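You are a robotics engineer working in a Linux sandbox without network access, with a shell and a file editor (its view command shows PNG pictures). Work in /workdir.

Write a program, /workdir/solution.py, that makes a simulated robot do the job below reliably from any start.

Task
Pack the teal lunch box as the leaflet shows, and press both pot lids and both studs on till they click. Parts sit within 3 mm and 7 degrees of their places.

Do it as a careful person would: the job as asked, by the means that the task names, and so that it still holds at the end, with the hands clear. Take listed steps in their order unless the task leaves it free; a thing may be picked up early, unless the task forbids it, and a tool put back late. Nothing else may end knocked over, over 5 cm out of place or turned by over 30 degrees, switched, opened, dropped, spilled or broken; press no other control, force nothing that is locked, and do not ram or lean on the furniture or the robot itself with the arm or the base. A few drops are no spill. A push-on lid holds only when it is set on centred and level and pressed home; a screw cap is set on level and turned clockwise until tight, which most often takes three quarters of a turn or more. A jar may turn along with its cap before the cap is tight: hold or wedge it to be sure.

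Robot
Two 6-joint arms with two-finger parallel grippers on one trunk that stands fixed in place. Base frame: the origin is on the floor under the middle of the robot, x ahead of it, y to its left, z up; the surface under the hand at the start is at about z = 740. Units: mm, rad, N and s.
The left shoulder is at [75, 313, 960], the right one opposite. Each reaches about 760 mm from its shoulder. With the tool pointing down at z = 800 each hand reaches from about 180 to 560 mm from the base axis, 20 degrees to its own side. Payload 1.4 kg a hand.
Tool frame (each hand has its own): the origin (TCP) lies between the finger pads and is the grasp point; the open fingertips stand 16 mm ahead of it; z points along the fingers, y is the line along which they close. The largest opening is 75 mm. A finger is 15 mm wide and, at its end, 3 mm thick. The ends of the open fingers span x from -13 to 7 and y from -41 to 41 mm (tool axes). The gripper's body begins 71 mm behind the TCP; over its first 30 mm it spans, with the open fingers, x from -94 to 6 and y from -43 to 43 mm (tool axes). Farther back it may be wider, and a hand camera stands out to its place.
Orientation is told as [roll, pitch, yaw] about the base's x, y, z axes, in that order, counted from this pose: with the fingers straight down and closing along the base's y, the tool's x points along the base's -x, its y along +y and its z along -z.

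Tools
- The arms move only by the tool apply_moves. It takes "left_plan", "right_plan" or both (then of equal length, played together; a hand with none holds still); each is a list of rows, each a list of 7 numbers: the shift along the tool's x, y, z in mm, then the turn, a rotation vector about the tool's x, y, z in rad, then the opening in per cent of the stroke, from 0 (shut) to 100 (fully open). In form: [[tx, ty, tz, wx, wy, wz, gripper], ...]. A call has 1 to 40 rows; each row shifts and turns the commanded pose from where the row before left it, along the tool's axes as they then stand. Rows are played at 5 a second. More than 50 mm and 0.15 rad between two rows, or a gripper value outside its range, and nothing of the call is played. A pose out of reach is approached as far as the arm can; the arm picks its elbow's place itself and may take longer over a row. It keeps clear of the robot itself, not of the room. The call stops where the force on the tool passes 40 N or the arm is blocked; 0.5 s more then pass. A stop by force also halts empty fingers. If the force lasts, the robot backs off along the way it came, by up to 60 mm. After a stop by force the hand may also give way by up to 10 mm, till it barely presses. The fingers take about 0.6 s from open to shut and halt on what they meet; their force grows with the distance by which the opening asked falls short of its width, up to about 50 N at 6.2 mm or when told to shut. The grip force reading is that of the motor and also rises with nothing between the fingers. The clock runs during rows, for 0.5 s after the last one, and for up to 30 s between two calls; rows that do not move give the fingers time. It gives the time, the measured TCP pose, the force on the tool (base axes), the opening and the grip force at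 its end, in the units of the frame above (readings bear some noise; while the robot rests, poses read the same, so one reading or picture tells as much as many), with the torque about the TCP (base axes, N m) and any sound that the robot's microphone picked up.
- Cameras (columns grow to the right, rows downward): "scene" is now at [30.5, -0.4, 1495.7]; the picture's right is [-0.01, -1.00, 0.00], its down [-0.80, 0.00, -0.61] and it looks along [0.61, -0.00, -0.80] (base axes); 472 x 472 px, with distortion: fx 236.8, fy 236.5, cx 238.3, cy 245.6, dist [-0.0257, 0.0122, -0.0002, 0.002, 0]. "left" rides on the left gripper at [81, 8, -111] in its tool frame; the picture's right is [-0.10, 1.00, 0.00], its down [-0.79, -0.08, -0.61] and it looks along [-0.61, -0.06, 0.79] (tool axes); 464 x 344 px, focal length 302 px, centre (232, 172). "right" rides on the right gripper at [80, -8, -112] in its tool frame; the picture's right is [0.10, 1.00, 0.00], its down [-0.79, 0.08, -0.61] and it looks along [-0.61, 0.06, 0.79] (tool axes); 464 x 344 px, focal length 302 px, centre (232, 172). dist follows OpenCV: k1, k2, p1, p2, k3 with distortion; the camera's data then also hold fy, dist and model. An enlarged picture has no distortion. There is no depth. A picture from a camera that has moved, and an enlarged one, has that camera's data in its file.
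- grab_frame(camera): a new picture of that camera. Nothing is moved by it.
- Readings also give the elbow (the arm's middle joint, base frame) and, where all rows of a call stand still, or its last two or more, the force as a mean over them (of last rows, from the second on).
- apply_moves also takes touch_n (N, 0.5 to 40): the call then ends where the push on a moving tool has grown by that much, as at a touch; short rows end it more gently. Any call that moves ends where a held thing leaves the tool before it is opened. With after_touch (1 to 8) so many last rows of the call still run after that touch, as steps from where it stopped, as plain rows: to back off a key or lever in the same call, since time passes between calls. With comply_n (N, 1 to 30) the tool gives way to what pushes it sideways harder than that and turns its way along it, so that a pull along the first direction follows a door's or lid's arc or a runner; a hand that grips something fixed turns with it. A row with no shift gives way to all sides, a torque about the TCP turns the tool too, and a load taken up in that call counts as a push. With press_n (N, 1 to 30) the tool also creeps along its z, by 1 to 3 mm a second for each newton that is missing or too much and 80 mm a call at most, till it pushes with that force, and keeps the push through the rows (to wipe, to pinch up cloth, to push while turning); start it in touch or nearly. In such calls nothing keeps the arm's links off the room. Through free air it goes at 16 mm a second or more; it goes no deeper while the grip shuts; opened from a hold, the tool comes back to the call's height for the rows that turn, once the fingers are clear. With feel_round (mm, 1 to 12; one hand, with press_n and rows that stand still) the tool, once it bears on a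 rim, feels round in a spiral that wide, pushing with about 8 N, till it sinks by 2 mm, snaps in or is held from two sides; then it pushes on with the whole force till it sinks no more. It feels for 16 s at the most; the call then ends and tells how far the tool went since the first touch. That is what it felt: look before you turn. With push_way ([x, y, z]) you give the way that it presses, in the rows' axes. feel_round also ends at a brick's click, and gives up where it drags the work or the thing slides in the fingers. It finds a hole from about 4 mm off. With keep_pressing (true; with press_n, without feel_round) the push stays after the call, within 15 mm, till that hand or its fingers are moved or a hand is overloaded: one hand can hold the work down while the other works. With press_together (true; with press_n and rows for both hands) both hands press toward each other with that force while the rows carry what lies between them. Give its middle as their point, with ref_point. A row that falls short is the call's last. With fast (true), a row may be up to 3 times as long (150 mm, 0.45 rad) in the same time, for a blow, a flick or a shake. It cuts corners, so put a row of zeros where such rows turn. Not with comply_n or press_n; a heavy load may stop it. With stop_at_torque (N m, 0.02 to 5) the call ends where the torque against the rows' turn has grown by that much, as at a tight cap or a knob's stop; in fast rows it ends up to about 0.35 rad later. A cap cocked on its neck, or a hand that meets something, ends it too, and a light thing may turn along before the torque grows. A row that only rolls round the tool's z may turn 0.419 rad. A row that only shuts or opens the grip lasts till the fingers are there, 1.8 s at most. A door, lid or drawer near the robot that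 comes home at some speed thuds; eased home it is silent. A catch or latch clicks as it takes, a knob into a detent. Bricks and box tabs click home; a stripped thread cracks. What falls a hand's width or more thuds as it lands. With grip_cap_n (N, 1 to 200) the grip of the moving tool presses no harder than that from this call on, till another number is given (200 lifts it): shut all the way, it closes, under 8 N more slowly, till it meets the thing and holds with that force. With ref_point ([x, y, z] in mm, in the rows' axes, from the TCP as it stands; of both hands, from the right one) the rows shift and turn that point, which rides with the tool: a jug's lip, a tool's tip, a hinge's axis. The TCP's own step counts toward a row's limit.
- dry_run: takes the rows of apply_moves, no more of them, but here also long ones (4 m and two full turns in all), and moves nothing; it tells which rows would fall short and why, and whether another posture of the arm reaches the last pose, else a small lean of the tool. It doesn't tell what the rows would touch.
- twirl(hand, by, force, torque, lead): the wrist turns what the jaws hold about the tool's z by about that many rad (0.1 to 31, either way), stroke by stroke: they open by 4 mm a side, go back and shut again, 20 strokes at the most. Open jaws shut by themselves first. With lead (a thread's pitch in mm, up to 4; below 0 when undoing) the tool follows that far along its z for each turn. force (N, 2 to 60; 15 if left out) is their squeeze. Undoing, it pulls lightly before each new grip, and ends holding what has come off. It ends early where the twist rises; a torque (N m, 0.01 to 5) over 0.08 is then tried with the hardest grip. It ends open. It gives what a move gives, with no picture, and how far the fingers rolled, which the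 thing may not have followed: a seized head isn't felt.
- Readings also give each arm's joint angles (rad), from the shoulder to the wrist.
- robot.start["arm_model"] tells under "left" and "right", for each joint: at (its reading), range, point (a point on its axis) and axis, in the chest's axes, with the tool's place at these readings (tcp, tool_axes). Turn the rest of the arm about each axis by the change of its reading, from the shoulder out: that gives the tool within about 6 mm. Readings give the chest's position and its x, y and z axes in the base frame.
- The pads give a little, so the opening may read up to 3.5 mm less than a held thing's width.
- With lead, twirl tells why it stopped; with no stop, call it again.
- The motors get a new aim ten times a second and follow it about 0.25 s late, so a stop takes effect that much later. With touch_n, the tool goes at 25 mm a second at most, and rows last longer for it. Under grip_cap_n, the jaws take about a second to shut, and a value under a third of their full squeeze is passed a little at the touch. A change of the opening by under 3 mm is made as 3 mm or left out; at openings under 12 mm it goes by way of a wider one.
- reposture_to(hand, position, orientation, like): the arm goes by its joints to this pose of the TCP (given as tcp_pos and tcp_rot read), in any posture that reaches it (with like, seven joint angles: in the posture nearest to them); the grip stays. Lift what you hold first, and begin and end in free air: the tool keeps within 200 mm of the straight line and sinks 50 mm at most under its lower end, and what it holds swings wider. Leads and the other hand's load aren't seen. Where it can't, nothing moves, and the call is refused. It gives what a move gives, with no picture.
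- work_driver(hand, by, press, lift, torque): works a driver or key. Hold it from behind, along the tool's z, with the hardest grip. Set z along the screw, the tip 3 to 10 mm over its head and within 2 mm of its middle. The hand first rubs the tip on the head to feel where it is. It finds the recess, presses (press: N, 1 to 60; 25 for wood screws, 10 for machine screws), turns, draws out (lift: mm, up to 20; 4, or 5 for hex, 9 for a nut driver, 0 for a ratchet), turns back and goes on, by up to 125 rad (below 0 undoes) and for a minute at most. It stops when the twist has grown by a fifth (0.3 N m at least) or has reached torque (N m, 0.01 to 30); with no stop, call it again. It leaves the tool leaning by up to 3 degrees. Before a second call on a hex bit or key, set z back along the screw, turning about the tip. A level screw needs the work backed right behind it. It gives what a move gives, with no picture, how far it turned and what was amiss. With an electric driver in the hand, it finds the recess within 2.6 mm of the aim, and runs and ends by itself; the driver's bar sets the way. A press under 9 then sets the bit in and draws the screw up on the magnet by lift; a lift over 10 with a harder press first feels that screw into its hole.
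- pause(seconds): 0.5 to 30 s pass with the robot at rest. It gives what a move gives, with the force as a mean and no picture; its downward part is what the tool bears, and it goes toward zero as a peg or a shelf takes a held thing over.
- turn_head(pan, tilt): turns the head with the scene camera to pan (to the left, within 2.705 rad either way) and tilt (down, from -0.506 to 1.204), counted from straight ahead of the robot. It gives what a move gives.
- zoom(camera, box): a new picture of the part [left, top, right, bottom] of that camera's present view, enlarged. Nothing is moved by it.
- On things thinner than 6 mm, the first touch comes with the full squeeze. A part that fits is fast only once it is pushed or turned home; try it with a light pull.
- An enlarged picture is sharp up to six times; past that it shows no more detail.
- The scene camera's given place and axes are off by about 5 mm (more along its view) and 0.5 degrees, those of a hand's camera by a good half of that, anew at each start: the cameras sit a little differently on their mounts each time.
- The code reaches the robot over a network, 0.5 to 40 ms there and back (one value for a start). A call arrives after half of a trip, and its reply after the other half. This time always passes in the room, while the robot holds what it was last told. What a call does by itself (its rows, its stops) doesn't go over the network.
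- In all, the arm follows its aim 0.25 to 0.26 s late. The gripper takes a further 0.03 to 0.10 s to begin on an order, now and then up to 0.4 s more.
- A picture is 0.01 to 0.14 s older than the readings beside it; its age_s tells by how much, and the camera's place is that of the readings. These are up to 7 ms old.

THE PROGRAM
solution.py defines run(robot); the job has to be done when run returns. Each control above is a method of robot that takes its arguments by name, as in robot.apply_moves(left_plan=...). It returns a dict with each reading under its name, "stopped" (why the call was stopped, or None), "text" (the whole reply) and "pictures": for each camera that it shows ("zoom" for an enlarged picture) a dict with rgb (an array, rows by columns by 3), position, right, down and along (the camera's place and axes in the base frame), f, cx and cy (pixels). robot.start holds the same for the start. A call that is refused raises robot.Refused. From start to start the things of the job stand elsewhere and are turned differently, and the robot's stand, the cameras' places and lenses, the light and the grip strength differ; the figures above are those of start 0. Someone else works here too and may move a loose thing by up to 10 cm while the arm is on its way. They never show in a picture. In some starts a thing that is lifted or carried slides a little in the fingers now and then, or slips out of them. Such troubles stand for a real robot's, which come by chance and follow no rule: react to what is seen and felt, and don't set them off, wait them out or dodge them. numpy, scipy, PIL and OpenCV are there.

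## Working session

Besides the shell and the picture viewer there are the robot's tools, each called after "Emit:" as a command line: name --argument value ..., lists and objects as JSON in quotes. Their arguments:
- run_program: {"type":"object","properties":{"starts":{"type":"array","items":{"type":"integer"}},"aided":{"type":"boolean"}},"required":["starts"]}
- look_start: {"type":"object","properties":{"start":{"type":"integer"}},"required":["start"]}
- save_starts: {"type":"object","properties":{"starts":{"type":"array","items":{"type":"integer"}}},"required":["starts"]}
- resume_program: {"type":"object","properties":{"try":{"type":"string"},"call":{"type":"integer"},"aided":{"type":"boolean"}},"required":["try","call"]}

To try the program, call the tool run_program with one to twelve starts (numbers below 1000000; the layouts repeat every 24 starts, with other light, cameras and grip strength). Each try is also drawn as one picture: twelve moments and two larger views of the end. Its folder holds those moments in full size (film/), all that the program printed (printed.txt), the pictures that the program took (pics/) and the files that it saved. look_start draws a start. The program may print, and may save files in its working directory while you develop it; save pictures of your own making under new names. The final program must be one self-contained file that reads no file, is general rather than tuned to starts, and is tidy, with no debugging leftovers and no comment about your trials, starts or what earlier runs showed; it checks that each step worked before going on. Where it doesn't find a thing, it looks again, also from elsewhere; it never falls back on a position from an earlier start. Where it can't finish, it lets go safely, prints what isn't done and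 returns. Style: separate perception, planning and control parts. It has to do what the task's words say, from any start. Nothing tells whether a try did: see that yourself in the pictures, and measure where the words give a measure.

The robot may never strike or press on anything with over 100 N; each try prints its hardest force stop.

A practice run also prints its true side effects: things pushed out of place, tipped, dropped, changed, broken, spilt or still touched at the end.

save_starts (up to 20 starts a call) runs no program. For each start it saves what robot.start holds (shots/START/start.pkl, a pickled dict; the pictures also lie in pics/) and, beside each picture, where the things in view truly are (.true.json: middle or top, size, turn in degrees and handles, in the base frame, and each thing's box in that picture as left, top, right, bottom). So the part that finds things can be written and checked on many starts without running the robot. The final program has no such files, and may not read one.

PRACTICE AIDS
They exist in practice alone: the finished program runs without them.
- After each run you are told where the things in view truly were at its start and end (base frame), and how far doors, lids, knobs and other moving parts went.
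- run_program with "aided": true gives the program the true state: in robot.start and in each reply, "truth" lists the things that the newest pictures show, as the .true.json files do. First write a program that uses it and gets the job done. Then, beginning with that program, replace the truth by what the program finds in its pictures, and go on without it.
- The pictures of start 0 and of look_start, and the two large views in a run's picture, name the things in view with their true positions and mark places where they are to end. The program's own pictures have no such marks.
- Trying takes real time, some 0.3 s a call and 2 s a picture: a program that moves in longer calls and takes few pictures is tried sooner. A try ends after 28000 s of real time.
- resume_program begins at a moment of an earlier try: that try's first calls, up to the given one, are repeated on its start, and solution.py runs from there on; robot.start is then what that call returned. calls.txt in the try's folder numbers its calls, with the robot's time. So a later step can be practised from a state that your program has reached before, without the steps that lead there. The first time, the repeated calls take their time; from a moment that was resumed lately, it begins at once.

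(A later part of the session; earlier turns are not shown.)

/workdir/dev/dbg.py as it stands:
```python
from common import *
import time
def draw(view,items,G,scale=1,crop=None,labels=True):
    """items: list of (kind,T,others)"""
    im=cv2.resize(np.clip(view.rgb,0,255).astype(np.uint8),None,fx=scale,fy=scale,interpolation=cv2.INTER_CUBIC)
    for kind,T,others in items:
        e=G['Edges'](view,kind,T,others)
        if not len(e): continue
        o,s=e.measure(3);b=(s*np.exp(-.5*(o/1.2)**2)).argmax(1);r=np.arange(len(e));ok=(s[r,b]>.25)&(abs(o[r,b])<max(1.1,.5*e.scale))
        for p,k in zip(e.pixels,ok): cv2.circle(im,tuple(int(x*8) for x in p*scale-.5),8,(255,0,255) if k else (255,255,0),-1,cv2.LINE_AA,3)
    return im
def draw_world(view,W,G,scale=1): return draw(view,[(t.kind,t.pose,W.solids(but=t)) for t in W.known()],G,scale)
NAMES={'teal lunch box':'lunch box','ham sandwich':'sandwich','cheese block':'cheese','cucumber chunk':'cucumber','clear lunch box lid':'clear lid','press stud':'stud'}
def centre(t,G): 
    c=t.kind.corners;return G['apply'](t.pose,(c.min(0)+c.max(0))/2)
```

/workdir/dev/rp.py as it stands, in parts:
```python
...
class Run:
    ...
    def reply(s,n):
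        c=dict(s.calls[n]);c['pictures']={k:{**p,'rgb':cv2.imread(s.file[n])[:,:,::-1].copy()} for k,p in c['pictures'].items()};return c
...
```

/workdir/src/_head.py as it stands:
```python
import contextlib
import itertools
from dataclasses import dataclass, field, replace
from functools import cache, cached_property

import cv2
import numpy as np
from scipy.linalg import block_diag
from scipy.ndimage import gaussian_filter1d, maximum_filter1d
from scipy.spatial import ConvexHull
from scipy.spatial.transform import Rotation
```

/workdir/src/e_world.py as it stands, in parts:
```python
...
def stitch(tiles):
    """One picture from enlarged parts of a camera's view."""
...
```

```bash
cd /workdir && cat src/g_plan.py src/h_arm.py
```

```text
# ----------------------------------------------------------------------------------------------
# Planning: grasps, stopovers, routes and viewpoints
# ----------------------------------------------------------------------------------------------

OPEN_TO_TAKE, OPEN_TO_LEAVE = 8.0, 1.0  # the least room for the fingers beyond the thing's width


def finger_points():
    """Points through both fingers: x, y beyond the opening, z, the side, and how far out in the finger (0 to 1)."""
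    points = []
    for z in (16, 13, 10, 6, 2, -2, -6, -10, -15, -21, -28, -35, -42, -50):
        x0, x1, y0, y1 = (np.interp(-z, -FINGER[:, 0], column) for column in FINGER.T[1:])
        for x in np.linspace(x0, x1, 2 + int((x1 - x0) / (4.5 if z > -20 else 12))):
            points += [(x, side * (y0 + out * (y1 - y0)), z, side, out) for out in (0, 0.5, 1) for side in (-1, 1)]
    return np.float32(points)


def surface_points(corners, spacing):
    """Points all over a convex piece."""
    solid, low, high = Solid(corners), corners.min(axis=0), corners.max(axis=0)
    grid = np.stack(np.meshgrid(*(np.linspace(a, b, 2 + int((b - a) / spacing)) for a, b in zip(low, high))), -1)
    return np.float32(np.vstack([grid[np.abs(solid.distance(grid)) < 0.3 * spacing], corners[::1 + len(corners) // 40]]))


FINGER_POINTS = finger_points()
BODY_POINTS = np.vstack([surface_points(PALM, 22), surface_points(CAMERA, 22), WRIST], dtype=np.float32)


def swept_fingers(widths, openings):
    """For each grip, points through the room that the fingers sweep from the opening to the width."""
    widths, openings = np.float32(widths)[:, None], np.float32(openings)[:, None]
    points = np.tile(FINGER_POINTS[:, :3], (len(widths), 1, 1))
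    points[..., 1] += FINGER_POINTS[:, 3] * (widths + FINGER_POINTS[:, 4] * (openings - widths)) / 2
    return points


HAND_POINTS = np.vstack([swept_fingers([0], [STROKE])[0], BODY_POINTS])


def carried(poses, points):
    """The points in each of the poses."""
    poses = np.float32(poses)
    return points @ poses[:, :3, :3].transpose(0, 2, 1) + poses[:, None, :3, 3]


class Terrain:
    """The height of all that the hand must not touch, on three maps with ever wider margins."""

    MARGINS, CORNER, SHAPE = (0, 3, 8), np.float32([-60, -850]), (1000, 1700)
    FIXED = [block((-60, 166), both(1700), (TABLE, 918)), block((775, 900), both(1700), (TABLE, 1100))] + [
        cylinder(80, (TABLE, 1250), centre=(60, y)) for y in (-300, 300)]  # the robot, and the leaflet at the wall

    def __init__(self, solids=()):
        self.maps = np.full((len(self.MARGINS), *self.SHAPE), TABLE, np.float32)
        pieces = [apply(T, solid.corners) for T, solid, _ in solids] + self.FIXED
        for corners in sorted(pieces, key=lambda piece: piece[:, 2].max()):
            hull, top = cv2.convexHull(np.int32((corners[:, :2] - self.CORNER)[:, ::-1] * 8)), corners[:, 2].max()
            for heights, margin in zip(self.maps, self.MARGINS):
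                cv2.fillConvexPoly(heights, hull, float(top), shift=3)
                cv2.polylines(heights, [hull], True, float(top), max(2 * margin - 1, 1), shift=3)

    def clearance(self, points, maps=(-1,)):
        """How far each set of points is above each of those maps."""
        rows, columns = (np.clip(np.int32(points[..., k] - self.CORNER[k] + 0.5), 0, self.SHAPE[k] - 1) for k in (0, 1))
        cells = rows * self.SHAPE[1] + columns
        return [(points[..., 2] - self.maps[k].take(cells)).min(axis=-1) for k in maps]

    def crowding(self, tools, widths, spare):
        """A cost for tool poses that grows as the hand comes near anything, and is infinite if it touches."""
        swept = swept_fingers(widths, np.minimum(widths + spare, STROKE))
        tight, near, wide = self.clearance(carried(tools, swept), (0, 1, 2))
        body, = self.clearance(carried(tools, BODY_POINTS))
        cost = 0.12 * np.clip(4 - tight, 0, 5) + 1.2 * (near < -0.3) + 0.4 * (wide < -0.3) + 0.04 * np.clip(20 - body, 0, 20)
        return np.where((tight > -0.3) & (body > 4), cost + 2.0 * (wide < -20) * (spare > OPEN_TO_LEAVE), np.inf)


@dataclass(eq=False)
class Grasps:
    """Ways to hold a kind of thing, as the tool's poses in its axes; its symmetries give the rest."""
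    poses: np.ndarray
    widths: np.ndarray
    costs: np.ndarray


def pinch_offsets(half):
    """Where the pads may bear on a face that reaches so far from its middle."""
    if half < 12:
        return {0.0} | {way * max(least - half, half - 5) for way in (-1, 1) for least in (8.5, 10)}
    offsets = [0, half - 5, half - 10, half - 15] + ([12, 40] if half > 60 else [])
    return {way * offset for offset in offsets for way in (-1, 1)}


@cache
def grasps_of(kind):
    halves, axes, found = np.array(kind.size) / 2, np.eye(3), []
    for closing in {2: (0, 1, 2), 4: (0, 2), ROUND: (0,)}[kind.sides]:
        across = [k for k in range(3) if k != closing]
        offsets = [pinch_offsets(halves[k]) if kind.sides != ROUND or k == 2 else {0.0} for k in across]
        for angle in np.radians(np.arange(0, 360, 7.5)) if kind.size[closing] < STROKE - 6 else ():
            along = np.cos(angle) * axes[across[0]] + np.sin(angle) * axes[across[1]]
            R = np.array([np.cross(axes[closing], along), axes[closing], along]).T
            for pinch in np.array(list(itertools.product(*offsets))) @ axes[across]:
                margins = np.maximum(halves - np.abs(pinch), 0)[across]
                if (pinch * along).max() < 0.01 and (np.count_nonzero(pinch) < 2 or margins.min() > 9):
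                    depth = min(margins.min(), 14) + 16 - PINCH
                    edge_on = kind.size[closing] < 6  # the camera cannot tell how a plate sits that is held by its faces
                    found.append((pose(R, pinch) @ shift(0, 0, -PINCH), kind.size[closing],
                                  0.07 * (21 - depth) + 4.0 * edge_on))
    poses, widths, costs = map(np.array, zip(*found))
    hand = np.concatenate([swept_fingers(widths + 10, widths + 10)[:, ::3], np.tile(BODY_POINTS, (len(widths), 1, 1))], 1)
    points, free = carried(poses, hand), np.ones(len(poses), bool)
    for solid, _ in kind.solids:
        low, high = solid.corners.min(axis=0) - 1, solid.corners.max(axis=0) + 1
        free &= ~((points > low) & (points < high)).all(axis=2).any(axis=1)
    return Grasps(poses[free], widths[free], costs[free])


def held(thing):
    """The one grasp in which a thing is held."""
    return Grasps(inverse(thing.grip)[None], np.array([thing.width]), np.zeros(1))


def skewed(degrees):
    """Tips the pads against the faces that they take, for more reach; the thing turns to meet them."""
    return shift(0, 0, PINCH) @ spin(EX, degrees) @ shift(0, 0, -PINCH)


def tipped(thing, tool, grip):
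    """The tool shifted so that a thing in skewed pads can tip over its foot to meet them."""
    pinch = apply(tool, PINCH * EZ)
    foot = np.r_[pinch[:2], apply(thing.pose, thing.kind.corners)[:, 2].min()]
    return shift(*(foot - apply(tool @ grip @ inverse(thing.pose), foot)) * (1, 1, 0)) @ tool


def strain(mount, tools, middle):
    """A cost for tool poses that grows with the lean, the weight's lever and nearness to the arm's limits."""
    cost, down = np.full(len(tools), np.inf), np.flatnonzero(tools[:, 2, 2] < -np.cos(np.radians(58)))
    tools = tools[down]
    ease = np.minimum(mount.ease(tools), mount.ease(raised(tools, 70)) + 0.4)
    arm = np.linalg.norm((tools[:, :2, 3] + PINCH * tools[:, :2, 2] - middle[:2]), axis=1)
    lean = np.arccos(np.clip(-tools[:, 2, 2], 0, 1))
    cost[down] = np.where(ease > 0, 1.5 * (1 - np.minimum(ease, 1)) ** 2 + 0.8 * lean ** 2 + 0.025 * arm, np.inf)
    return cost


@dataclass(eq=False)
class Leg:
    """One carry: the hand, its pose in the thing's axes, and whether it goes right to the goal."""
    hand: str
    grasp: np.ndarray
    skew: float
    width: float
    direct: bool
    cost: float


class Planner:
    LEG_COST = 3.0
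    CLEARANCE = 20.0  # under the hand and its load on the way

    def __init__(self, world, mounts):
        self.world, self.mounts = world, mounts

    def terrain(self, but=None):
        return Terrain(self.world.solids(but))

    def rate(self, kind, T, terrain, spare, grasps=None, hands=HANDS, skew=0):
        """For a thing in a pose: the cost of each grasp, by hand, symmetry and grasp."""
        grasps = grasps or grasps_of(kind)
        tools = ((T @ kind.symmetries)[:, None] @ (grasps.poses @ skewed(skew))).reshape(-1, 4, 4)
        costs = np.array([strain(self.mounts[hand], tools, T[:3, 3]) for hand in hands]) + 0.15 * abs(skew)
        widths, useful = np.tile(grasps.widths, len(kind.symmetries)), np.flatnonzero(np.isfinite(costs).any(axis=0))
        for part in np.array_split(useful, 1 + len(useful) // 300):
            costs[:, part] += terrain.crowding(tools[part], widths[part], spare)
        return costs.reshape(len(hands), len(kind.symmetries), -1)

    def first_leg(self, thing, goal):
        """The first carry of the cheapest way to the goal, with up to two stopovers to change grip or hand."""
        kind, terrain, grasps = thing.kind, self.terrain(but=thing), grasps_of(thing.kind)
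        onward, skews, taking = self.rate(kind, goal, terrain, OPEN_TO_LEAVE).min(axis=1)[None], [], []
        for size in range(0, 25, 4):
            if not taking or (np.min(taking, axis=(0, 2)) + onward).min() > 2.0 + 0.25 * size:
                for skew in {size, -size}:
                    taking.append(self.rate(kind, thing.pose, terrain, OPEN_TO_TAKE + 0.4 * size, skew=skew)
                                  + grasps.costs * (1 + size / 3))
                    skews.append(skew)
        taking = np.array(taking)
        start = taking.min(axis=(0, 2))
        if (start + onward).min() > start.min() + self.LEG_COST + 1:
            _, costs, rest = self.ways_on(kind, terrain, onward)
            onward = np.concatenate([onward, costs + rest[:, None, None]])
        total = start + onward
        if not np.isfinite(total.min()):
            return None
        stop, hand, grasp = np.unravel_index(total.argmin(), total.shape)
        skew, symmetry = np.unravel_index(taking[:, hand, :, grasp].argmin(), (len(skews), len(kind.symmetries)))
        return Leg(HANDS[hand], kind.symmetries[symmetry] @ grasps.poses[grasp], skews[skew], grasps.widths[grasp],
                   stop == 0, total.min())

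    def ways_on(self, kind, terrain, at_goal):
        """The stopovers, the cost of each grasp at each, and the cost of the rest of the way from each."""
        poses, costs = self.stopovers(kind, terrain)
        flat = costs.reshape(len(poses), at_goal.size)
        taking = flat + np.tile(grasps_of(kind).costs, len(HANDS)) + self.LEG_COST
        rest = (taking + at_goal.ravel()).min(axis=1)
        by_another = (flat + rest[:, None]).min(axis=0, initial=np.inf)
        return poses, costs, np.minimum(rest, (taking + by_another).min(axis=1))

    def stopover(self, hand, thing, goal=None):
        """The best free place for a held thing on its way to the goal, or None."""
        kind, terrain = thing.kind, self.terrain()
        poses, costs = self.stopovers(kind, terrain, held(thing), [hand])
        if goal is not None:
            costs = costs.ravel() + self.ways_on(kind, terrain, self.rate(kind, goal, terrain, OPEN_TO_LEAVE).min(1))[2]
        return poses[costs.argmin()] if np.isfinite(costs).any() else None

    def stopovers(self, kind, terrain, grasps=None, hands=HANDS):
        """Poses on free spots of the table, and the cost of each grasp there by hand."""
        grasps, poses, costs = grasps or grasps_of(kind), [], []
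        spots, bare = self.free_spots(terrain, kind.radius), Terrain()
        for rest in kind.rests:
            tools = (rest @ kind.symmetries)[:, None] @ grasps.poses
            symmetry, grasp = np.nonzero(tools[..., 2, 2] < -np.cos(np.radians(58)))
            tools, rest = tools[symmetry, grasp] @ np.eye(4), kind.standing(rest, TABLE)
            crowding = bare.crowding(shift(450, 0, rest[2, 3]) @ tools, grasps.widths[grasp], OPEN_TO_TAKE)
            tools, grasp, crowding = (a[np.isfinite(crowding)] for a in (tools, grasp, crowding))
            upright_round = kind.sides == ROUND and abs(rest[2, 2]) > 0.5
            for spot, yaw in itertools.product(spots, range(0, 1 if upright_round else 360, 30)):
                T = shift(*spot, 0) @ spin(EZ, yaw)
                placed, cost = raised(T @ tools, rest[2, 3]), np.full((len(hands), len(grasps.costs)), np.inf)
                for row, hand in zip(cost, hands):
                    each = strain(self.mounts[hand], placed, T[:3, 3]) + crowding + 0.1 / kind.steadiness(rest)
                    useful = np.flatnonzero(np.isfinite(each))
                    blocked = terrain.clearance(carried(placed[useful], BODY_POINTS[::3]))[0] < 12
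                    np.minimum.at(row, grasp[useful[~blocked]], each[useful[~blocked]])
                poses.append(T @ rest)
                costs.append(cost)
        return poses, np.float32(costs).reshape(len(poses), len(hands), len(grasps.costs))

    def free_spots(self, terrain, radius):
        """Up to three places on the bare table, apart from each other, with the most room about them."""
        room = cv2.distanceTransform(np.uint8(terrain.maps[-1] < TABLE + 1), cv2.DIST_L2, 3)
        middle, spots = self.world.box.pose[1, 3], []
        grid = [np.array([x, y]) for x in range(250, 420, 10) for y in np.arange(-380, 381, 10) + middle]

        def worth(spot):
            space = room[tuple(np.int32(spot - Terrain.CORNER))] - radius
            return min(space, 50) - 0.04 * abs(spot[1]) - 0.05 * abs(spot[0] - 330) if space > 8 else -np.inf

        for spot in sorted(grid, key=worth, reverse=True):
            if len(spots) < 3 and worth(spot) > -np.inf and all(np.linalg.norm(spot - s) > 110 for s in spots):
                spots.append(spot)
        return spots

    def put_down(self, hand, thing, goal):
        """The goal in that turn among a held thing's symmetries which suits the hand best, or None."""
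        costs = self.rate(thing.kind, goal, self.terrain(), OPEN_TO_LEAVE, held(thing), [hand]).ravel()
        return goal @ thing.kind.symmetries[costs.argmin()] if np.isfinite(costs.min()) else None

    def opening(self, tool, width, thing):
        """The widest useful opening of the fingers about a thing that keeps them off its neighbours."""
        openings = np.minimum(width + np.array([22, 18, 14, 11, 8, 6, 4]), STROKE)
        swept = carried(np.tile(tool, (len(openings), 1, 1)), swept_fingers(np.full(len(openings), width), openings))
        tight, near = self.terrain(but=thing).clearance(swept, (0, 1))
        free = np.flatnonzero(near > min(tight[-1], 1.0) - 1.0)
        return openings[free[0] if len(free) else -1]

    def route(self, hand, start, goal, load=None):
        """Stretches of poses that lead low but clear from start to above the goal: up, over by the joints, down."""
        mount, terrain = self.mounts[hand], self.terrain()
        points = [HAND_POINTS]
        if load is not None:
            points += [np.float32(apply(load.grip, surface_points(solid.corners, 10))) for solid, _ in load.kind.solids]
        points = np.vstack(points)

        def lifts(poses):
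            return np.maximum(self.CLEARANCE - terrain.clearance(carried(poses, points))[0], 0)

        first, last = (within_reach(mount, raised(T, lift)) for T, lift in zip((start, goal), lifts([start, goal])))
        a, b, best = mount.joints(first), mount.joints(last), None
        shares = np.linspace(0, 1, 3 + int(np.abs(b - a).max() / 0.03))
        for bulge in (0, 0.3, 0.6, 1.0):
            inward = bulge * (HOME - (a + b) / 2) * (0, 1, 1, 1, 1, 0)
            poses = np.array([mount.tool(a + (b - a) * s + 4 * s * (1 - s) * inward) for s in shares])
            poses = poses if load is None else kept_level(mount, poses, shares)
            needed = maximum_filter1d(lifts(poses), 5)
            poses[:, 2, 3] += arch(shares, needed)
            worth = min(mount.ease(poses).min(), -0.1) - needed.max() / 1000 - bulge / 20
            if best is None or worth > best[0]:
                best = worth, poses
            if worth > -0.2:
                break
        return [[best[1][0]], list(best[1]), [last]]

    def lookouts(self):
        """Points to look at in order to see the whole table."""
        middle = 0.0 if self.world.box.pose is None else self.world.box.pose[1, 3]
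        return [np.array([x, middle + y, TABLE]) for y in (420, 140, -140, -420) for x in (250, 430, 610)]

    def viewpoint(self, hand, point, distance, roll=0.0):
        """A tool pose, clear of all things, from which the hand's camera looks at a point; or None."""
        mount, poses, costs = self.mounts[hand], [], []
        for yaw, lean, farther in itertools.product(range(-180, 180, 15), range(-45, 46, 15), (1, 1.25, 1.5)):
            T = spin(EZ, yaw) @ spin(EY, -lean) @ pose(DOWN)
            sight = unit(T[:3, :3] @ (-0.45, 0, 0.89))
            poses.append(pose(T[:3, :3], point - distance * farther * sight - T[:3, :3] @ mount.eye[:3, 3]))
            costs.append(abs(lean) / 50 + 3 * farther)
        poses = np.array(poses)
        clearance, = self.terrain().clearance(carried(poses, HAND_POINTS))
        eyes = carried(poses, mount.eye[None, :3, 3])[:, 0]
        costs = costs + np.abs(mount.kinematics.joints(poses)[:, 5] - roll)
        costs[(mount.ease(poses) < 0.4) | (clearance < 55) | (eyes[:, 0] < min(point[0], 200))] = np.inf
        return poses[costs.argmin()] if np.isfinite(costs.min()) else None


def within_reach(mount, T):
    """T, drawn a little towards the arm's base if it is too far for the arm."""
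    inward = unit((mount.kinematics.base - T[:3, 3]) * (1, 1, 0))
    return next((near for step in range(0, 25, 3) if mount.ease(near := shift(*inward * step) @ T) > -0.1), T)


def arch(xs, heights):
    """The lowest line over the heights that never dips."""
    points = np.c_[np.r_[xs, xs[0], xs[-1]], np.r_[heights, -1, -1]]
    top = np.sort([k for k in ConvexHull(points).vertices if k < len(xs)])
    return np.interp(xs, xs[top], heights[top])


def kept_level(mount, poses, shares):
    """The poses turned so that a load tips no more on the way than it must, if the arm can follow that."""
    level = poses.copy()
    for T, share in zip(level, shares):
        up = unit((1 - share) * poses[0, 2, :3] + share * poses[-1, 2, :3])
        T[:3, :3] = turn_onto(T[:3, :3] @ up, EZ) @ T[:3, :3]
    return level if mount.ease(level).min() > min(mount.ease(poses).min(), 0.1) - 0.1 else poses


# ----------------------------------------------------------------------------------------------
# Control: one arm
# ----------------------------------------------------------------------------------------------

class Trouble(Exception):
    """A step went otherwise than planned."""


class Arm:
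    """Moves one tool to true poses."""

    STILL = np.zeros(6)
    ASIDES = ((0, 0, 0), (0.7, 0.9, 0), (-0.7, -0.9, 0), (-0.7, 0.6, 0.6), (0.7, -0.6, -0.6), (0, 1.8, 0), (0, -1.8, 0))

    def __init__(self, robot, hand):
        self.robot, self.hand, self.load, self.opening = robot, hand, None, STROKE
        self.clicked = False
        self.note(robot.start)
        self.aim, self.doubt = self.reading, 1.0  # the commanded pose, and its variance over that of the arm's lag
        self.given_eye = inverse(self.reading) @ given_pose(robot.start["pictures"][hand])
        self.mount = ArmMount(hand, self.given_eye)
        side = 1 if hand == "left" else -1
        self.park = shift(190, 520 * side, 1020) @ spin(EZ, 35 * side) @ pose(DOWN)

    def note(self, reply):
        R = Rotation.from_euler("xyz", reply[self.hand + "_tcp_rot"]).as_matrix()
        self.reading, self.width = pose(R @ DOWN, reply[self.hand + "_tcp_pos"]), reply[self.hand + "_gripper_width"]
        self.force = reply[self.hand + "_ft_force"]
        self.clicked |= any(sound in str(reply.get("heard")) for sound in ("snap", "click"))

    @property
    def pose(self):
        return self.mount.tool(self.mount.kinematics.joints(self.reading))

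    @property
    def gape(self):
        """How far the fingers are apart; the pads give a little on what they hold."""
        return self.width + (self.load is not None)

    def play(self, steps, free=False, **options):
        """Run steps of the tool at the present opening. In free air, the readings tell where the aim lies."""
        for first in range(0, len(steps), 40):
            rows = [[*map(float, step), float(100 * self.opening / STROKE)] for step in steps[first:first + 40]]
            try:
                reply = self.robot.apply_moves(**{self.hand + "_plan": rows}, **options)
            except self.robot.Refused as refusal:
                raise Trouble(f"a move was refused: {refusal}") from refusal
            self.note(reply)
            for row in rows:
                self.aim = self.aim @ nudged(np.eye(4), np.array(row[:6]))
            if reply["stopped"] or gap(self.aim, self.reading)[0] > 15:
                self.aim, self.doubt = self.reading, 9.0
            elif free:
                gain = self.doubt / (self.doubt + 1)
                self.aim, self.doubt = between(self.aim, self.reading, gain), gain + 0.15
            if reply["stopped"] and not options:
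                raise Trouble(f"the {self.hand} arm was stopped: {reply['stopped']}")
            if "out of reach" in reply["text"]:
                self.aim, self.doubt = self.reading, 9.0
                raise Trouble(f"the {self.hand} arm does not reach there")
        return reply

    def move(self, *stretches, stride=45.0, rest=0, free=True):
        """Pass through stretches of poses, each in even rows of at most stride mm."""
        path = [self.aim]
        for stretch in stretches:
            poses = path[-1:] + [self.mount.reading(T) for T in stretch]
            lengths = [max(gap(A, B)[0] / stride, gap(A, B)[1] / 7.5) + 1e-6 for A, B in itertools.pairwise(poses)]
            run = np.r_[0, np.cumsum(lengths)]
            if run[-1] > 0.05 or stretch is stretches[-1]:
                marks = np.linspace(0, run[-1], 1 + int(np.ceil(run[-1])))[1:]
                for index in np.interp(marks, run, np.arange(len(poses))):
                    before = min(int(index), len(poses) - 2)
                    path.append(between(poses[before], poses[before + 1], index - before))
        steps = [difference(inverse(A) @ B, np.eye(4)) for A, B in itertools.pairwise(path)]
        return self.play(steps + [self.STILL] * rest, free)

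    def lowest(self, T):
        """The points of the load, or else of the pads, that are lowest with the tool at T."""
        if self.load is None:
            return np.array([(x, y * self.gape, PINCH) for x in (-10, 10) for y in (-0.5, 0.5)])
        points = apply(self.load.grip, self.load.kind.corners)
        heights = apply(T, points)[:, 2]
        return points[heights < heights.min() + 4]

    def miss(self, T):
        """How far the lowest points are from where T has them; height counts half."""
        points = self.lowest(T)
        return np.linalg.norm((apply(self.pose, points) - apply(T, points)) * (1, 1, 0.5), axis=1).max()

    def height(self, T):
        """How far the lowest points are above where T has them."""
        points = self.lowest(T)
        return np.mean(apply(self.pose, points)[:, 2] - apply(T, points)[:, 2])

    def settle(self, T, tolerance, stride=25.0):
        """Go straight to a pose, and correct until the readings are within the tolerance."""
        for _ in range(4):
            if self.miss(T) < tolerance:
                break
            self.move([T], stride=stride)

    def lower(self, T, level, entry):
        """Go down from a level over T, in short steps about the entry. Tells whether nothing stopped the load."""
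        while level > -1:
            step = min(4 if level > entry - 10 else 11, level + 2)
            level -= step
            self.move([raised(T, level)], stride=step / 1.9, free=False)
            if self.height(T) > max(level + 5.5, 3.5):
                return False
        return self.height(T) < 3.5

    def insert(self, T, entry):
        """Lower a close-fitting load to T; where it lands on an edge, try a little aside. Tells whether it is down."""
        for x, y, yaw in self.ASIDES:
            middle = (T @ self.load.grip)
            aside = nudged(middle, np.r_[middle[:3, :2] @ (x, y), 0, 0, np.radians(yaw)]) @ inverse(self.load.grip)
            level = self.height(T)
            if (x, y, yaw) != self.ASIDES[0]:
                self.move([raised(aside, level + 3)], stride=6, free=False)
            if self.lower(aside, level, entry):
                return True
        return False

    def place(self, T):
        """Lower a load with room about it to T. Tells whether it is down."""
        self.move([raised(T, 2.0)], stride=8, free=False)
        if self.height(T) > 6:
            return False
        self.settle(raised(T, 2.0), 1.3)
        return True

    def open(self, opening):
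        self.opening = min(opening, STROKE)
        self.play([self.STILL])

    def shut(self, squeeze):
        self.opening, self.clicked = 0.0, False
        self.play([self.STILL], grip_cap_n=squeeze)
        self.play([self.STILL])

    def press(self, T):
        """Bear down below T, harder step by step, till something clicks; then ease off. Tells whether it clicked."""
        with contextlib.suppress(Trouble):  # a stop by force ends the push
            for depth in range(4, 33, 4):
                if not self.clicked and self.force[2] < 30:
                    self.move([raised(T, -depth)], stride=2, free=False)
        self.move([raised(T, max(self.height(T), 0) + 0.5)], stride=8, free=False)
        return self.clicked
```

```bash
cd /workdir && cat dev/tail.py dev/rp.py dev/tr.sh build.py; ls runs; ls runs/018_start3 runs/018_start3/pics | head -60
```

```text
# ---- development only ----
import pickle, time, base64, traceback, re, zlib
np.set_printoptions(precision=1, suppress=True, linewidth=200)
TRACE, CALLS, LOOKS, CHECKS = [], [], {}, {}
JOB = None
def say(*a): TRACE.append(' '.join(map(str, a)))
def short(t):
    same = [u for u in JOB.world.things if u.kind.name == t.kind.name]
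    return ''.join(w[:3] for w in t.kind.name.split()) + (str(same.index(t)) if len(same) > 1 else '')
class Spy:
    def __init__(s, robot, n=0): s.robot, s.n, s.start, s.Refused, s.t = robot, n, robot.start, robot.Refused, 0
    def __getattr__(s, name):
        def call(**kw):
            r = getattr(s.robot, name)(**kw); s.n += 1
            d = {k: v for k, v in r.items() if k != 'pictures'}
            d.update(call=name, kw=kw, n=s.n, pictures={c: {k: v for k, v in p.items() if k != 'rgb'} for c, p in r.get('pictures', {}).items()})
            CALLS.append(d); s.t = r.get('time', s.t)
            if name == 'apply_moves':
                h = 'left' if 'left_plan' in kw else 'right'; o = {k: v for k, v in kw.items() if not k.endswith('_plan') and k != 'push_way'}
                extra = [l for l in r['text'].split('\n') if l.strip() and not re.match(r'(time|left|right|chest|head pan)', l) and l != r['stopped']]
                if o or extra or r['stopped']: say(f'   #{s.n} {r["time"]}s', o, 'w', r[h + '_gripper_width'], 'g', r[h + '_grasp_force'], 'F', r[h + '_ft_force'], 'STOP ' + r['stopped'] if r['stopped'] else '', ' | '.join(extra)[:420])
            return r
        return call
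def snapshot(j):
    T = j.world.things
    return pickle.loads(pickle.dumps(dict(things=[{k: v for k, v in vars(t).items() if k != 'kind'} for t in T],
        mounts={h: {k: v for k, v in vars(a.mount).items() if k != 'kinematics'} for h, a in j.arms.items()},
        arms={h: {**{k: v for k, v in vars(a).items() if k not in ('robot', 'mount', 'load')}, 'load': None if a.load is None else T.index(a.load)} for h, a in j.arms.items()},
        unclear=[T.index(t) for t in j.eyes.unclear], head=vars(j.eyes.head), tints=j.eyes.tints, done={LEAFLET.index(s): T.index(t) for s, t in j.done.items() if t in T},
        start={**{k: v for k, v in j.robot.start.items() if k.endswith(('_tcp_pos', '_tcp_rot', '_width'))}, 'pictures': {c: {k: v for k, v in p.items() if k != 'rgb'} for c, p in j.robot.start['pictures'].items()}})))
def restore(robot, S):
    global JOB
    S = pickle.loads(pickle.dumps(S)); robot.start = {**S['start'], 'left_ft_force': [0, 0, 0], 'right_ft_force': [0, 0, 0]}; JOB = j = Job(robot); T = j.world.things
    for t, d in zip(T, S['things']): vars(t).update(d)
    for h, a in j.arms.items():
        vars(a.mount).update(S['mounts'][h]); vars(a).update(S['arms'][h]); a.load = None if a.load is None else T[a.load]
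    vars(j.eyes.head).update(S['head']); j.eyes.tints = S['tints']; j.done = {LEAFLET[s]: T[t] for s, t in S['done'].items()}
    j.eyes.unclear = {T[k] for k in S.get('unclear', [])}; j.world.assemble()
    return j
def wrap(cls, name):
    def deco(f):
        old = getattr(cls, name); setattr(cls, name, lambda self, *a, **k: f(old, self, *a, **k))
    return deco
def deg(d): return np.r_[d[:3], np.degrees(d[3:])]
@wrap(World, 'follow')
def _(old, w, view, mount, things):
    before = {t: t.pose for t in things}; c = mount.camera(mount.state); fits = old(w, view, mount, things)
    TRACE[-1] += ' cam%.1f/%.1f ' % gap(view.pose, c) + ' '.join(f'{short(t)}:{f.quality * 100:.0f}' + (f'n{f.count}' if f.quality < .5 else '') + ('d%.0f' % gap(t.pose, before[t])[0] if gap(t.pose, before[t])[0] > 1.5 else '') for t, f in fits.items() if f.count >= 10)
    return fits
@wrap(Eyes, 'follow_load')
def _(old, e, view, tool, thing, w):
    g = thing.grip; FITS.clear(); r = old(e, view, tool, thing, w); TRACE[-1] += f' held[{r} {"/".join(FITS)} {deg(difference(thing.grip, g))}]'; return r
FITS = []; _best = best_fit
def best_fit(*a): f = _best(*a); FITS.append('%.0f' % (f.quality * 100)); return f
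@wrap(Eyes, 'look')
def _(old, e, arm, *a, **k):
    n = e.robot.n + 1; LOOKS[n] = dict(state=snapshot(JOB), hand=arm.hand, k=k); say(f'  look#{n} {arm.hand[0]}'); t = time.process_time(); i = len(TRACE) - 1
    r = old(e, arm, *a, **k); LOOKS[n]['after'] = snapshot(JOB)
    if time.process_time() - t > 1: TRACE[i] += ' (%.1fs)' % (time.process_time() - t)
    return r
@wrap(Eyes, 'survey')
def _(old, e):
    n = e.robot.n + 1; LOOKS[n] = dict(state=snapshot(JOB), hand='scene'); say(f'  survey#{n}'); t = time.process_time(); r = old(e); LOOKS[n]['after'] = snapshot(JOB)
    say('   lost:', [short(t) for t in e.world.lost()], '%.1fs' % (time.process_time() - t)); return r
@wrap(World, 'search')
def _(old, w, view, things, *a):
    lost = [t for t in things if t.pose is None]; old(w, view, things, *a)
    if 0 < len(lost) < 4: say('   search', [(short(t), None if t.pose is None else t.pose[:3, 3].round()) for t in lost])
@wrap(Job, 'carry')
def _(old, j, seat):
    CHECKS[j.robot.n] = snapshot(j); say(f'== {LEAFLET.index(seat)} {seat} @{j.robot.n} t={j.robot.t}'); save(); return old(j, seat)
@wrap(Job, 'take')
def _(old, j, arm, thing, leg):
    say(f'  take {short(thing)} {arm.hand} at {thing.pose[:3, 3].round()} w{leg.width:.0f} lean{np.degrees(np.arccos(-(thing.pose @ leg.grasp)[2, 2])):.0f} skew{leg.skew} cost{leg.cost:.1f}', '' if leg.direct else 'VIA')
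    return old(j, arm, thing, leg)
@wrap(Job, 'put_in')
def _(old, j, arm, seat, turned):
    thing = arm.load; r = old(j, arm, seat, turned)
    if r and thing.pose is not None: G = thing.kind.likest(j.goal(seat), thing.pose); B = inverse(j.world.box.pose); say('  sits', j.sits(thing, seat), deg(difference(B @ thing.pose, B @ G)))
    return r
@wrap(Job, 'scout')
def _(old, j, things):
    if any(t.pose is None for t in things): say('  SCOUT', [short(t) for t in things if t.pose is None])
    return old(j, things)
@wrap(Trouble, '__init__')
def _(old, t, *a): say('  TROUBLE', *a); old(t, *a)
@wrap(Arm, 'settle')
def _(old, a, T, tol, **k):
    n = a.robot.n; r = old(a, T, tol, **k)
    if a.robot.n - n > 2 or a.miss(T) > tol: say(f'   settle x{a.robot.n - n} miss {a.miss(T):.1f}/{tol}')
    return r
@wrap(Arm, 'press')
def _(old, a, T):
    say('   press'); a.watch = T; r = old(a, T); a.watch = None; TRACE[-1] += f' -> {r}'; return r
@wrap(Arm, 'insert')
def _(old, a, T, entry):
    n = len(CALLS); say('   insert'); a.watch = T; r = old(a, T, entry); a.watch = None; TRACE[-1] += f' -> {r}'; return r
@wrap(Arm, 'place')
def _(old, a, T):
    say('   place'); a.watch = T; r = old(a, T); a.watch = None; TRACE[-1] += f' -> {r}'; return r
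@wrap(Arm, 'lower')
def _(old, a, *p):
    r = old(a, *p); TRACE[-1] += '' if r else ' X'; return r
@wrap(Planner, 'stopover')
def _(old, p, *a):
    r = old(p, *a); say('  stopover', None if r is None else r[:3, 3].round()); return r
@wrap(Arm, 'move')
def _(old, a, *p, **k):
    r = old(a, *p, **k); T = getattr(a, 'watch', None)
    if T is not None:
        P = a.lowest(T).mean(0); d = apply(a.pose, P) - apply(T, P)
        TRACE[-1] += ' %.0f>%.1f(%.1f,%.1f)F%.0f' % (a.height(T) + (a.aim - a.reading)[2, 3], a.height(T), d[0], d[1], r[a.hand + '_ft_force'][2])
    return r
def save():
    open('trace.txt', 'w').write('\n'.join(TRACE) + '\n'); pickle.dump(dict(calls=CALLS, looks=LOOKS, checks=CHECKS), open('log.pkl', 'wb'))
@wrap(Job, 'prepare')
def _(old, j):
    r = old(j)
    if r and EXTRA:
        arm = j.use('left'); T = shift(600, j.world.box.pose[1, 3] + 20, 880) @ spin(EY, -30) @ pose(DOWN); j.travel(arm, T); j.robot.grab_frame(camera='left')
        for v in (0, 70, 140):
            for u in (60, 170, 280): j.robot.zoom(camera='left', box=[u, v, u + 116, v + 86])
    return r
def run(robot):
    global JOB
    spy = Spy(robot, RESUME[0] if RESUME else 0)
    try:
        if RESUME: job = restore(spy, pickle.loads(zlib.decompress(base64.b64decode(RESUME[1]))))
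        else: JOB = job = Job(spy)
        if RESUME: job.prepare = lambda: True
        job.done.update({s: Thing(s.kind) for k, s in enumerate(LEAFLET) if s not in job.done and (k >= UPTO or ONLY and k not in ONLY)})
        old = job.persist; job.ATTEMPTS = 4; failed = []
        def persist(step, *a):
            r = old(step, *a)
            if not r and a and len(failed) < 3: say('GIVE UP', a[0]); failed.append(a[0]); print('GAVE UP', a[0]); old(job.retire); job.done[a[0]] = Thing(a[0].kind, packed=a[0].pose); return True
            return r
        job.persist = persist
        if not job.do(): say('END NOT DONE'); print('Not done:', [str(s) for s in LEAFLET if s not in job.done])
    except Exception as e:
        say('END', traceback.format_exc()[-900:]); print('Not done:', repr(e))
    finally:
        say('time', spy.t, 'cpu', round(time.process_time())); save()
"""replay tools: rp.py RUN n n ... [redo] -> overlay of looks in tmp/a.png"""
from dbg import *
load_src(*[os.path.basename(f)[:-3] for f in sorted(glob.glob('/workdir/src/[a-z]_*.py'))],g=globals())
exec(open('/workdir/dev/tail.py').read())
class Run:
    def __init__(s,name):
        s.dir='/workdir/runs/'+name;s.log=pickle.load(open(s.dir+'/log.pkl','rb'));s.calls={c['n']:c for c in s.log['calls']};s.looks=s.log['looks']
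        s.files=sorted(f for f in glob.glob(s.dir+'/pics/*.png') if not os.path.basename(f).startswith('000'))
        ns=[n for n,c in s.calls.items() if c['pictures']];s.file=dict(zip(ns,s.files[-len(ns):]))
    def reply(s,n):
        c=dict(s.calls[n]);c['pictures']={k:{**p,'rgb':cv2.imread(s.file[n])[:,:,::-1].copy()} for k,p in c['pictures'].items()};return c
    def job(s,n,which='state'):
        class Fake:
            Refused=RuntimeError;start=None;t=0
            def __getattr__(f,name):
                def call(**kw): f.n+=1;return s.reply(f.n)
                return call
        f=Fake();f.n=n-1
        return restore(f,s.looks[n][which] if n in s.looks and which!='check' else s.log['checks'][n])
    def redo(s,n):
        j=s.job(n);h=s.looks[n]['hand']
        if h=='scene': v=j.eyes.survey()
        else: j.eyes.look(j.arms[h],**s.looks[n]['k']);v=j.eyes.last
        return j,v
    def overlay(s,n,scale=1):
        j,v=s.redo(n);h=s.looks[n]['hand'];W=j.world;items=[(t.kind,t.pose,W.solids(but=t)) for t in W.known()]
        im=draw(v,items,globals(),scale)
        if h!='scene':
            a=j.arms[h];tool=v.pose@inverse(a.mount.eye)
            if a.load is not None or s.looks[n]['k']:
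                v2=View(im.astype(np.float32) if scale==1 else cv2.resize(im,None,fx=1/scale,fy=1/scale,interpolation=cv2.INTER_AREA).astype(np.float32),v.focal,v.centre,v.pose);v2.rgb=v.rgb
                if a.load is not None: v2.in_the_way=v.in_the_way[:-len(a.load.kind.solids)];it=(a.load.kind,tool@a.load.grip,W.solids())
                else: it=(FINGERTIPS,tool,[])
                i2=draw(v2,[it],globals(),scale);base=draw(v2,[],globals(),scale);m=(i2!=base).any(2);im[m]=i2[m]
        return im
if __name__=='__main__':
    R=Run(sys.argv[1]);ns=[int(a) for a in sys.argv[2:] if a.isdigit()];o=dict(a.split('=') for a in sys.argv[2:] if '=' in a)
    show([R.reply(n)['pictures'].popitem()[1]['rgb'] if 'raw' in sys.argv else R.overlay(n,int(o.get('s',1))) for n in ns],cols=int(o.get('c',3)),labels=ns)
    if 'v' in sys.argv: print('\n'.join(TRACE))
#!/bin/bash
# tr.sh RUN [width] [from-seat] : trace without looks that went well
awk -v s="== ${3:-0} " 'index($0,s)==1{p=1} p' /workdir/runs/$1/trace.txt | grep -v "^  File\|^     \|^$\|survey#\|lost: \[\]" | awk '!/look#/ || /False/ || /lunbox:[0-3]?[0-9]n[0-9][0-9]/' | grep -v "grip_cap_n\|settle x" | sed 's/cam[0-9./]* //; s/fooboa:[0-9nd]* *//; s/lidboa:[0-9nd]* *//' | cut -c1-${2:-260}
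"""build.py [final] [upto=N] [resume=RUN:CALL]"""
import sys,glob,pickle,base64,zlib
A=dict((a.split('=')+[1])[:2] for a in sys.argv[1:])
s=''.join(open(f).read().strip('\n')+'\n\n\n' for f in ['src/_head.py']+sorted(glob.glob('src/[a-z]_*.py'))).strip('\n')+'\n'
if 'final' not in A:
    R=None
    if 'resume' in A:
        run,n=A['resume'].split(':');S=pickle.load(open(f'runs/{run}/log.pkl','rb'))['checks'][int(n)]
        R=(int(n),base64.b64encode(zlib.compress(pickle.dumps(S))).decode())
    s+=open('dev/tail.py').read()+f'EXTRA={A.get("extra",0)}\nUPTO={A.get("upto",99)}\nONLY=[{A.get("only","")}]\nRESUME={R!r}\n'
open('solution.py','w').write(s);compile(s,'solution.py','exec');print(len(s.split('\n')),'lines')
002_start0
003_start0
004_start0
005_start0
005_start4
005_start7
006_start0
006_start8
007_start1
007_start3
008_start0
008_start1
008_start10
008_start11
008_start2
008_start3
008_start4
008_start5
008_start6
008_start7
008_start8
008_start9
009_start0
010_start0
011_start0
011_start3
012_start0
013_start0
013_start1
014_start0
014_start7
015_start0
015_start1
016_start0
016_start1
017_start1
017_start3
018_start1
018_start3
runs/018_start3:
calls.txt
film
film.png
log.pkl
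pics
printed.txt
solution.py
trace.txt

runs/018_start3/pics:
000_left.json
000_left.png
000_right.json
000_right.png
000_scene.json
000_scene.png
005_scene.json
005_scene.png
006_zoom.json
006_zoom.png
007_zoom.json
007_zoom.png
008_zoom.json
008_zoom.png
009_zoom.json
009_zoom.png
010_zoom.json
010_zoom.png
011_zoom.json
011_zoom.png
012_zoom.json
012_zoom.png
013_zoom.json
013_zoom.png
014_zoom.json
014_zoom.png
015_zoom.json
015_zoom.png
018_right.json
018_right.png
020_right.json
020_right.png
023_right.json
023_right.png
027_left.json
027_left.png
029_left.json
029_left.png
032_left.json
032_left.png
034_scene.json
034_scene.png
035_zoom.json
035_zoom.png
036_zoom.json
036_zoom.png
037_zoom.json
037_zoom.png
038_zoom.json
```

```bash
cd /workdir && ls runs/018_start3/pics/*.png | sed -n 28,50p; ls runs/018_start1/pics/*.png | sed -n 28,50p | tr '\n' ' '; cat mont.py
```

```text
runs/018_start3/pics/041_zoom.png
runs/018_start3/pics/042_zoom.png
runs/018_start3/pics/043_zoom.png
runs/018_start3/pics/044_zoom.png
runs/018_start3/pics/047_left.png
runs/018_start3/pics/048_zoom.png
runs/018_start3/pics/049_zoom.png
runs/018_start3/pics/050_zoom.png
runs/018_start3/pics/051_zoom.png
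runs/018_start3/pics/052_zoom.png
runs/018_start3/pics/053_zoom.png
runs/018_start3/pics/054_zoom.png
runs/018_start3/pics/055_zoom.png
runs/018_start3/pics/056_zoom.png
runs/018_start3/pics/058_left.png
runs/018_start3/pics/066_left.png
runs/018_start3/pics/068_left.png
runs/018_start3/pics/072_left.png
runs/018_start3/pics/084_left.png
runs/018_start3/pics/087_left.png
runs/018_start3/pics/097_left.png
runs/018_start3/pics/099_left.png
runs/018_start3/pics/103_left.png
runs/018_start1/pics/043_left.png runs/018_start1/pics/044_zoom.png runs/018_start1/pics/045_zoom.png runs/018_start1/pics/046_zoom.png runs/018_start1/pics/047_zoom.png runs/018_start1/pics/048_zoom.png runs/018_start1/pics/049_zoom.png runs/018_start1/pics/050_zoom.png runs/018_start1/pics/051_zoom.png runs/018_start1/pics/052_zoom.png runs/018_start1/pics/054_left.png runs/018_start1/pics/064_left.png runs/018_start1/pics/067_left.png runs/018_start1/pics/070_left.png runs/018_start1/pics/083_left.png runs/018_start1/pics/085_left.png runs/018_start1/pics/093_left.png runs/018_start1/pics/096_left.png runs/018_start1/pics/100_left.png runs/018_start1/pics/115_left.png runs/018_start1/pics/117_left.png runs/018_start1/pics/125_left.png runs/018_start1/pics/128_left.png import sys, cv2, numpy as np
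def mont(files, out, cols=2, scale=1.0):
    ims=[cv2.imread(f) if isinstance(f,str) else f for f in files]
    ims=[cv2.resize(i,None,fx=scale,fy=scale,interpolation=cv2.INTER_CUBIC if scale>1 else cv2.INTER_AREA) for i in ims]
    h=max(i.shape[0] for i in ims); w=max(i.shape[1] for i in ims)
    rows=(len(ims)+cols-1)//cols
    M=np.zeros((rows*h,cols*w,3),np.uint8)
    for k,i in enumerate(ims):
        M[(k//cols)*h:(k//cols)*h+i.shape[0],(k%cols)*w:(k%cols)*w+i.shape[1]]=i
    cv2.imwrite(out,M)
if __name__=='__main__':
    mont(sys.argv[4:], sys.argv[1], int(sys.argv[2]), float(sys.argv[3]))
```

```bash
cd /workdir && cat > dev/leaf.py <<'E'
from rp import *
R=Run(sys.argv[1]);ns=[n for n,c in R.calls.items() if c['call']=='zoom' and c['kw']['camera']=='left']
t=[R.reply(n)['pictures']['zoom'] for n in ns];p=stitch(t);print(p['rgb'].shape)
cv2.imwrite('/workdir/tmp/leaf_%s.png'%sys.argv[1],np.uint8(p['rgb'].clip(0,255))[:,:,::-1])
E
cd dev && python3 leaf.py 018_start3 && python3 leaf.py 018_start1
```

```text
(904, 1344, 3)
(904, 1344, 3)
```

View /workdir/tmp/leaf_018_start3.png

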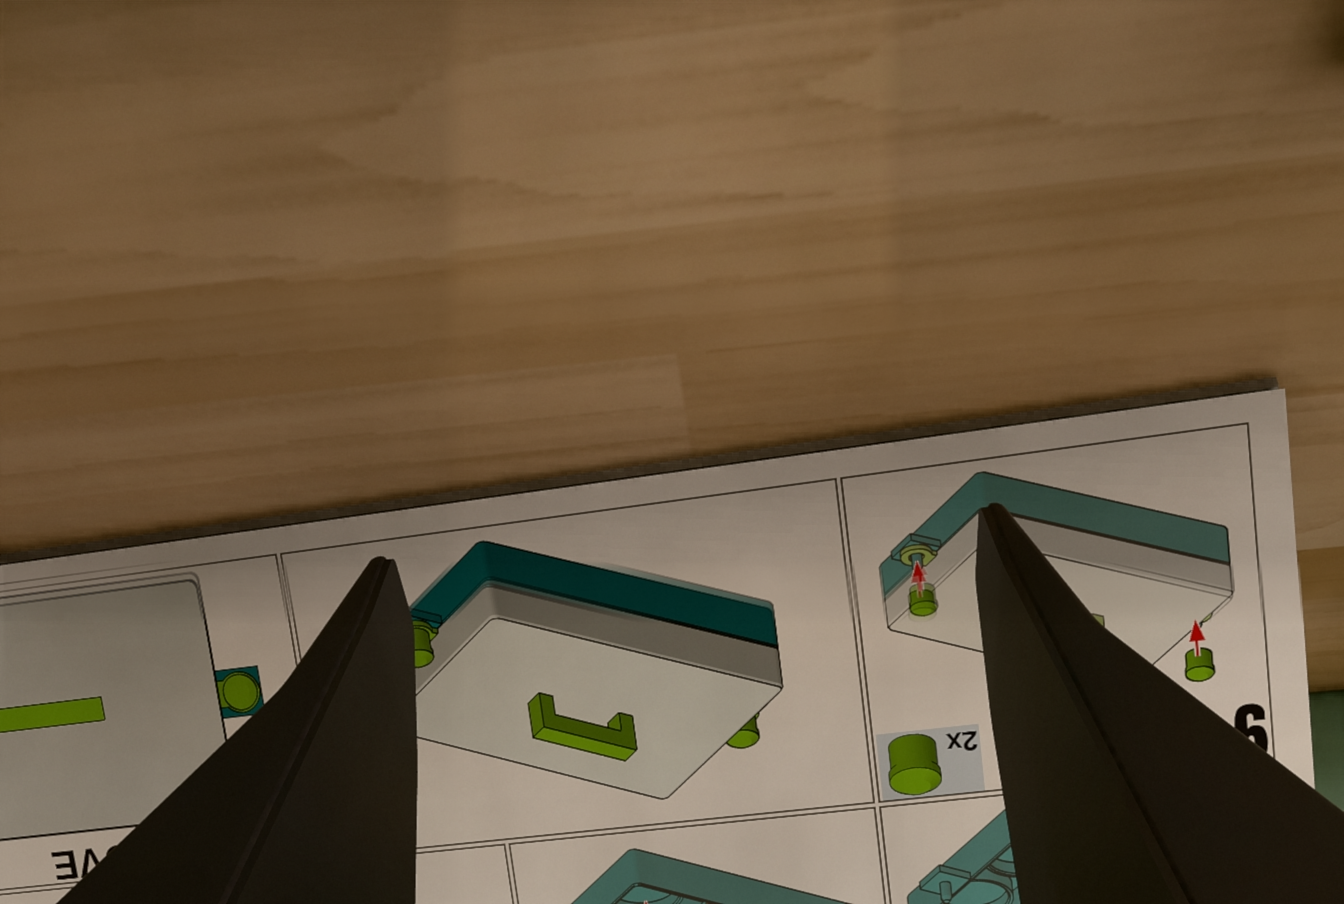

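```bash
cd /workdir && python3 - <<'E'
import cv2
a=cv2.imread('runs/018_start3/pics/047_left.png');b=cv2.imread('runs/018_start1/pics/043_left.png')
import numpy as np
cv2.imwrite('tmp/a.png',np.hstack([a[::-1,::-1],b[::-1,::-1]]))
E
ls runs/008_start0/pics | tr '\n' ' ' | cut -c1-900; ls runs/00[2-7]*/pics/*zoom.png | wc -l; ls tmp | tr '\n' ' '
```

```text
000_left.json 000_left.png 000_right.json 000_right.png 000_scene.json 000_scene.png 002_scene.json 002_scene.png 003_zoom.json 003_zoom.png 004_zoom.json 004_zoom.png 005_zoom.json 005_zoom.png 006_zoom.json 006_zoom.png 007_zoom.json 007_zoom.png 008_zoom.json 008_zoom.png 009_zoom.json 009_zoom.png 010_zoom.json 010_zoom.png 011_zoom.json 011_zoom.png 015_left.json 015_left.png 017_left.json 017_left.png 019_left.json 019_left.png 021_left.json 021_left.png 023_left.json 023_left.png 026_left.json 026_left.png 028_left.json 028_left.png 030_left.json 030_left.png 035_right.json 035_right.png 037_right.json 037_right.png 039_right.json 039_right.png 041_right.json 041_right.png 044_right.json 044_right.png 
73
a.png b.png base.py boxviews.pkl boxviews2.pkl c.png finger.pkl finger2.pkl leaf_018_start1.png leaf_018_start3.png mosaic0.pkl mosaic1.pkl mosaic10.pkl mosaic11.pkl mosaic2.pkl mosaic3.pkl mosaic4.pkl mosaic5.pkl mosaic6.pkl mosaic7.pkl mosaic8.pkl mosaic9.pkl o1.txt o2.txt src_015 world0.pkl world1.pkl world10.pkl world11.pkl world2.pkl world3.pkl world4.pkl world5.pkl world6.pkl world7.pkl world8.pkl world9.pkl 
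```

View /workdir/tmp/a.png

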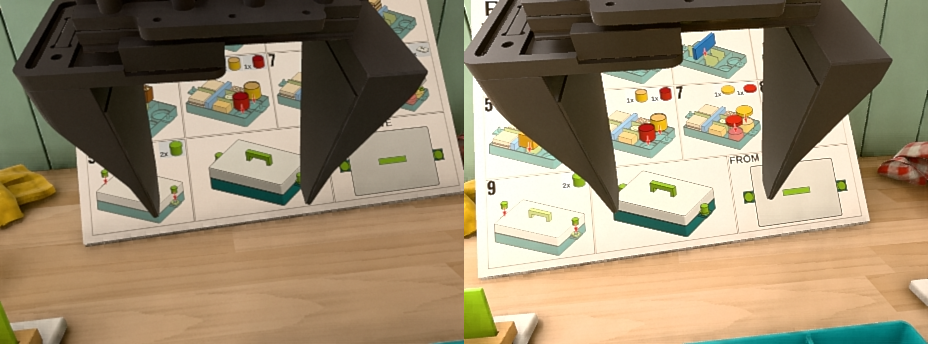

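```bash
cd /workdir && python3 - <<'E'
import cv2
a=cv2.imread('tmp/leaf_018_start1.png')[::-1,::-1]
cv2.imwrite('tmp/a.png',cv2.resize(a[0:330,330:980],None,fx=1.6,fy=1.6,interpolation=cv2.INTER_CUBIC))
E
```

```text
(no output)
```

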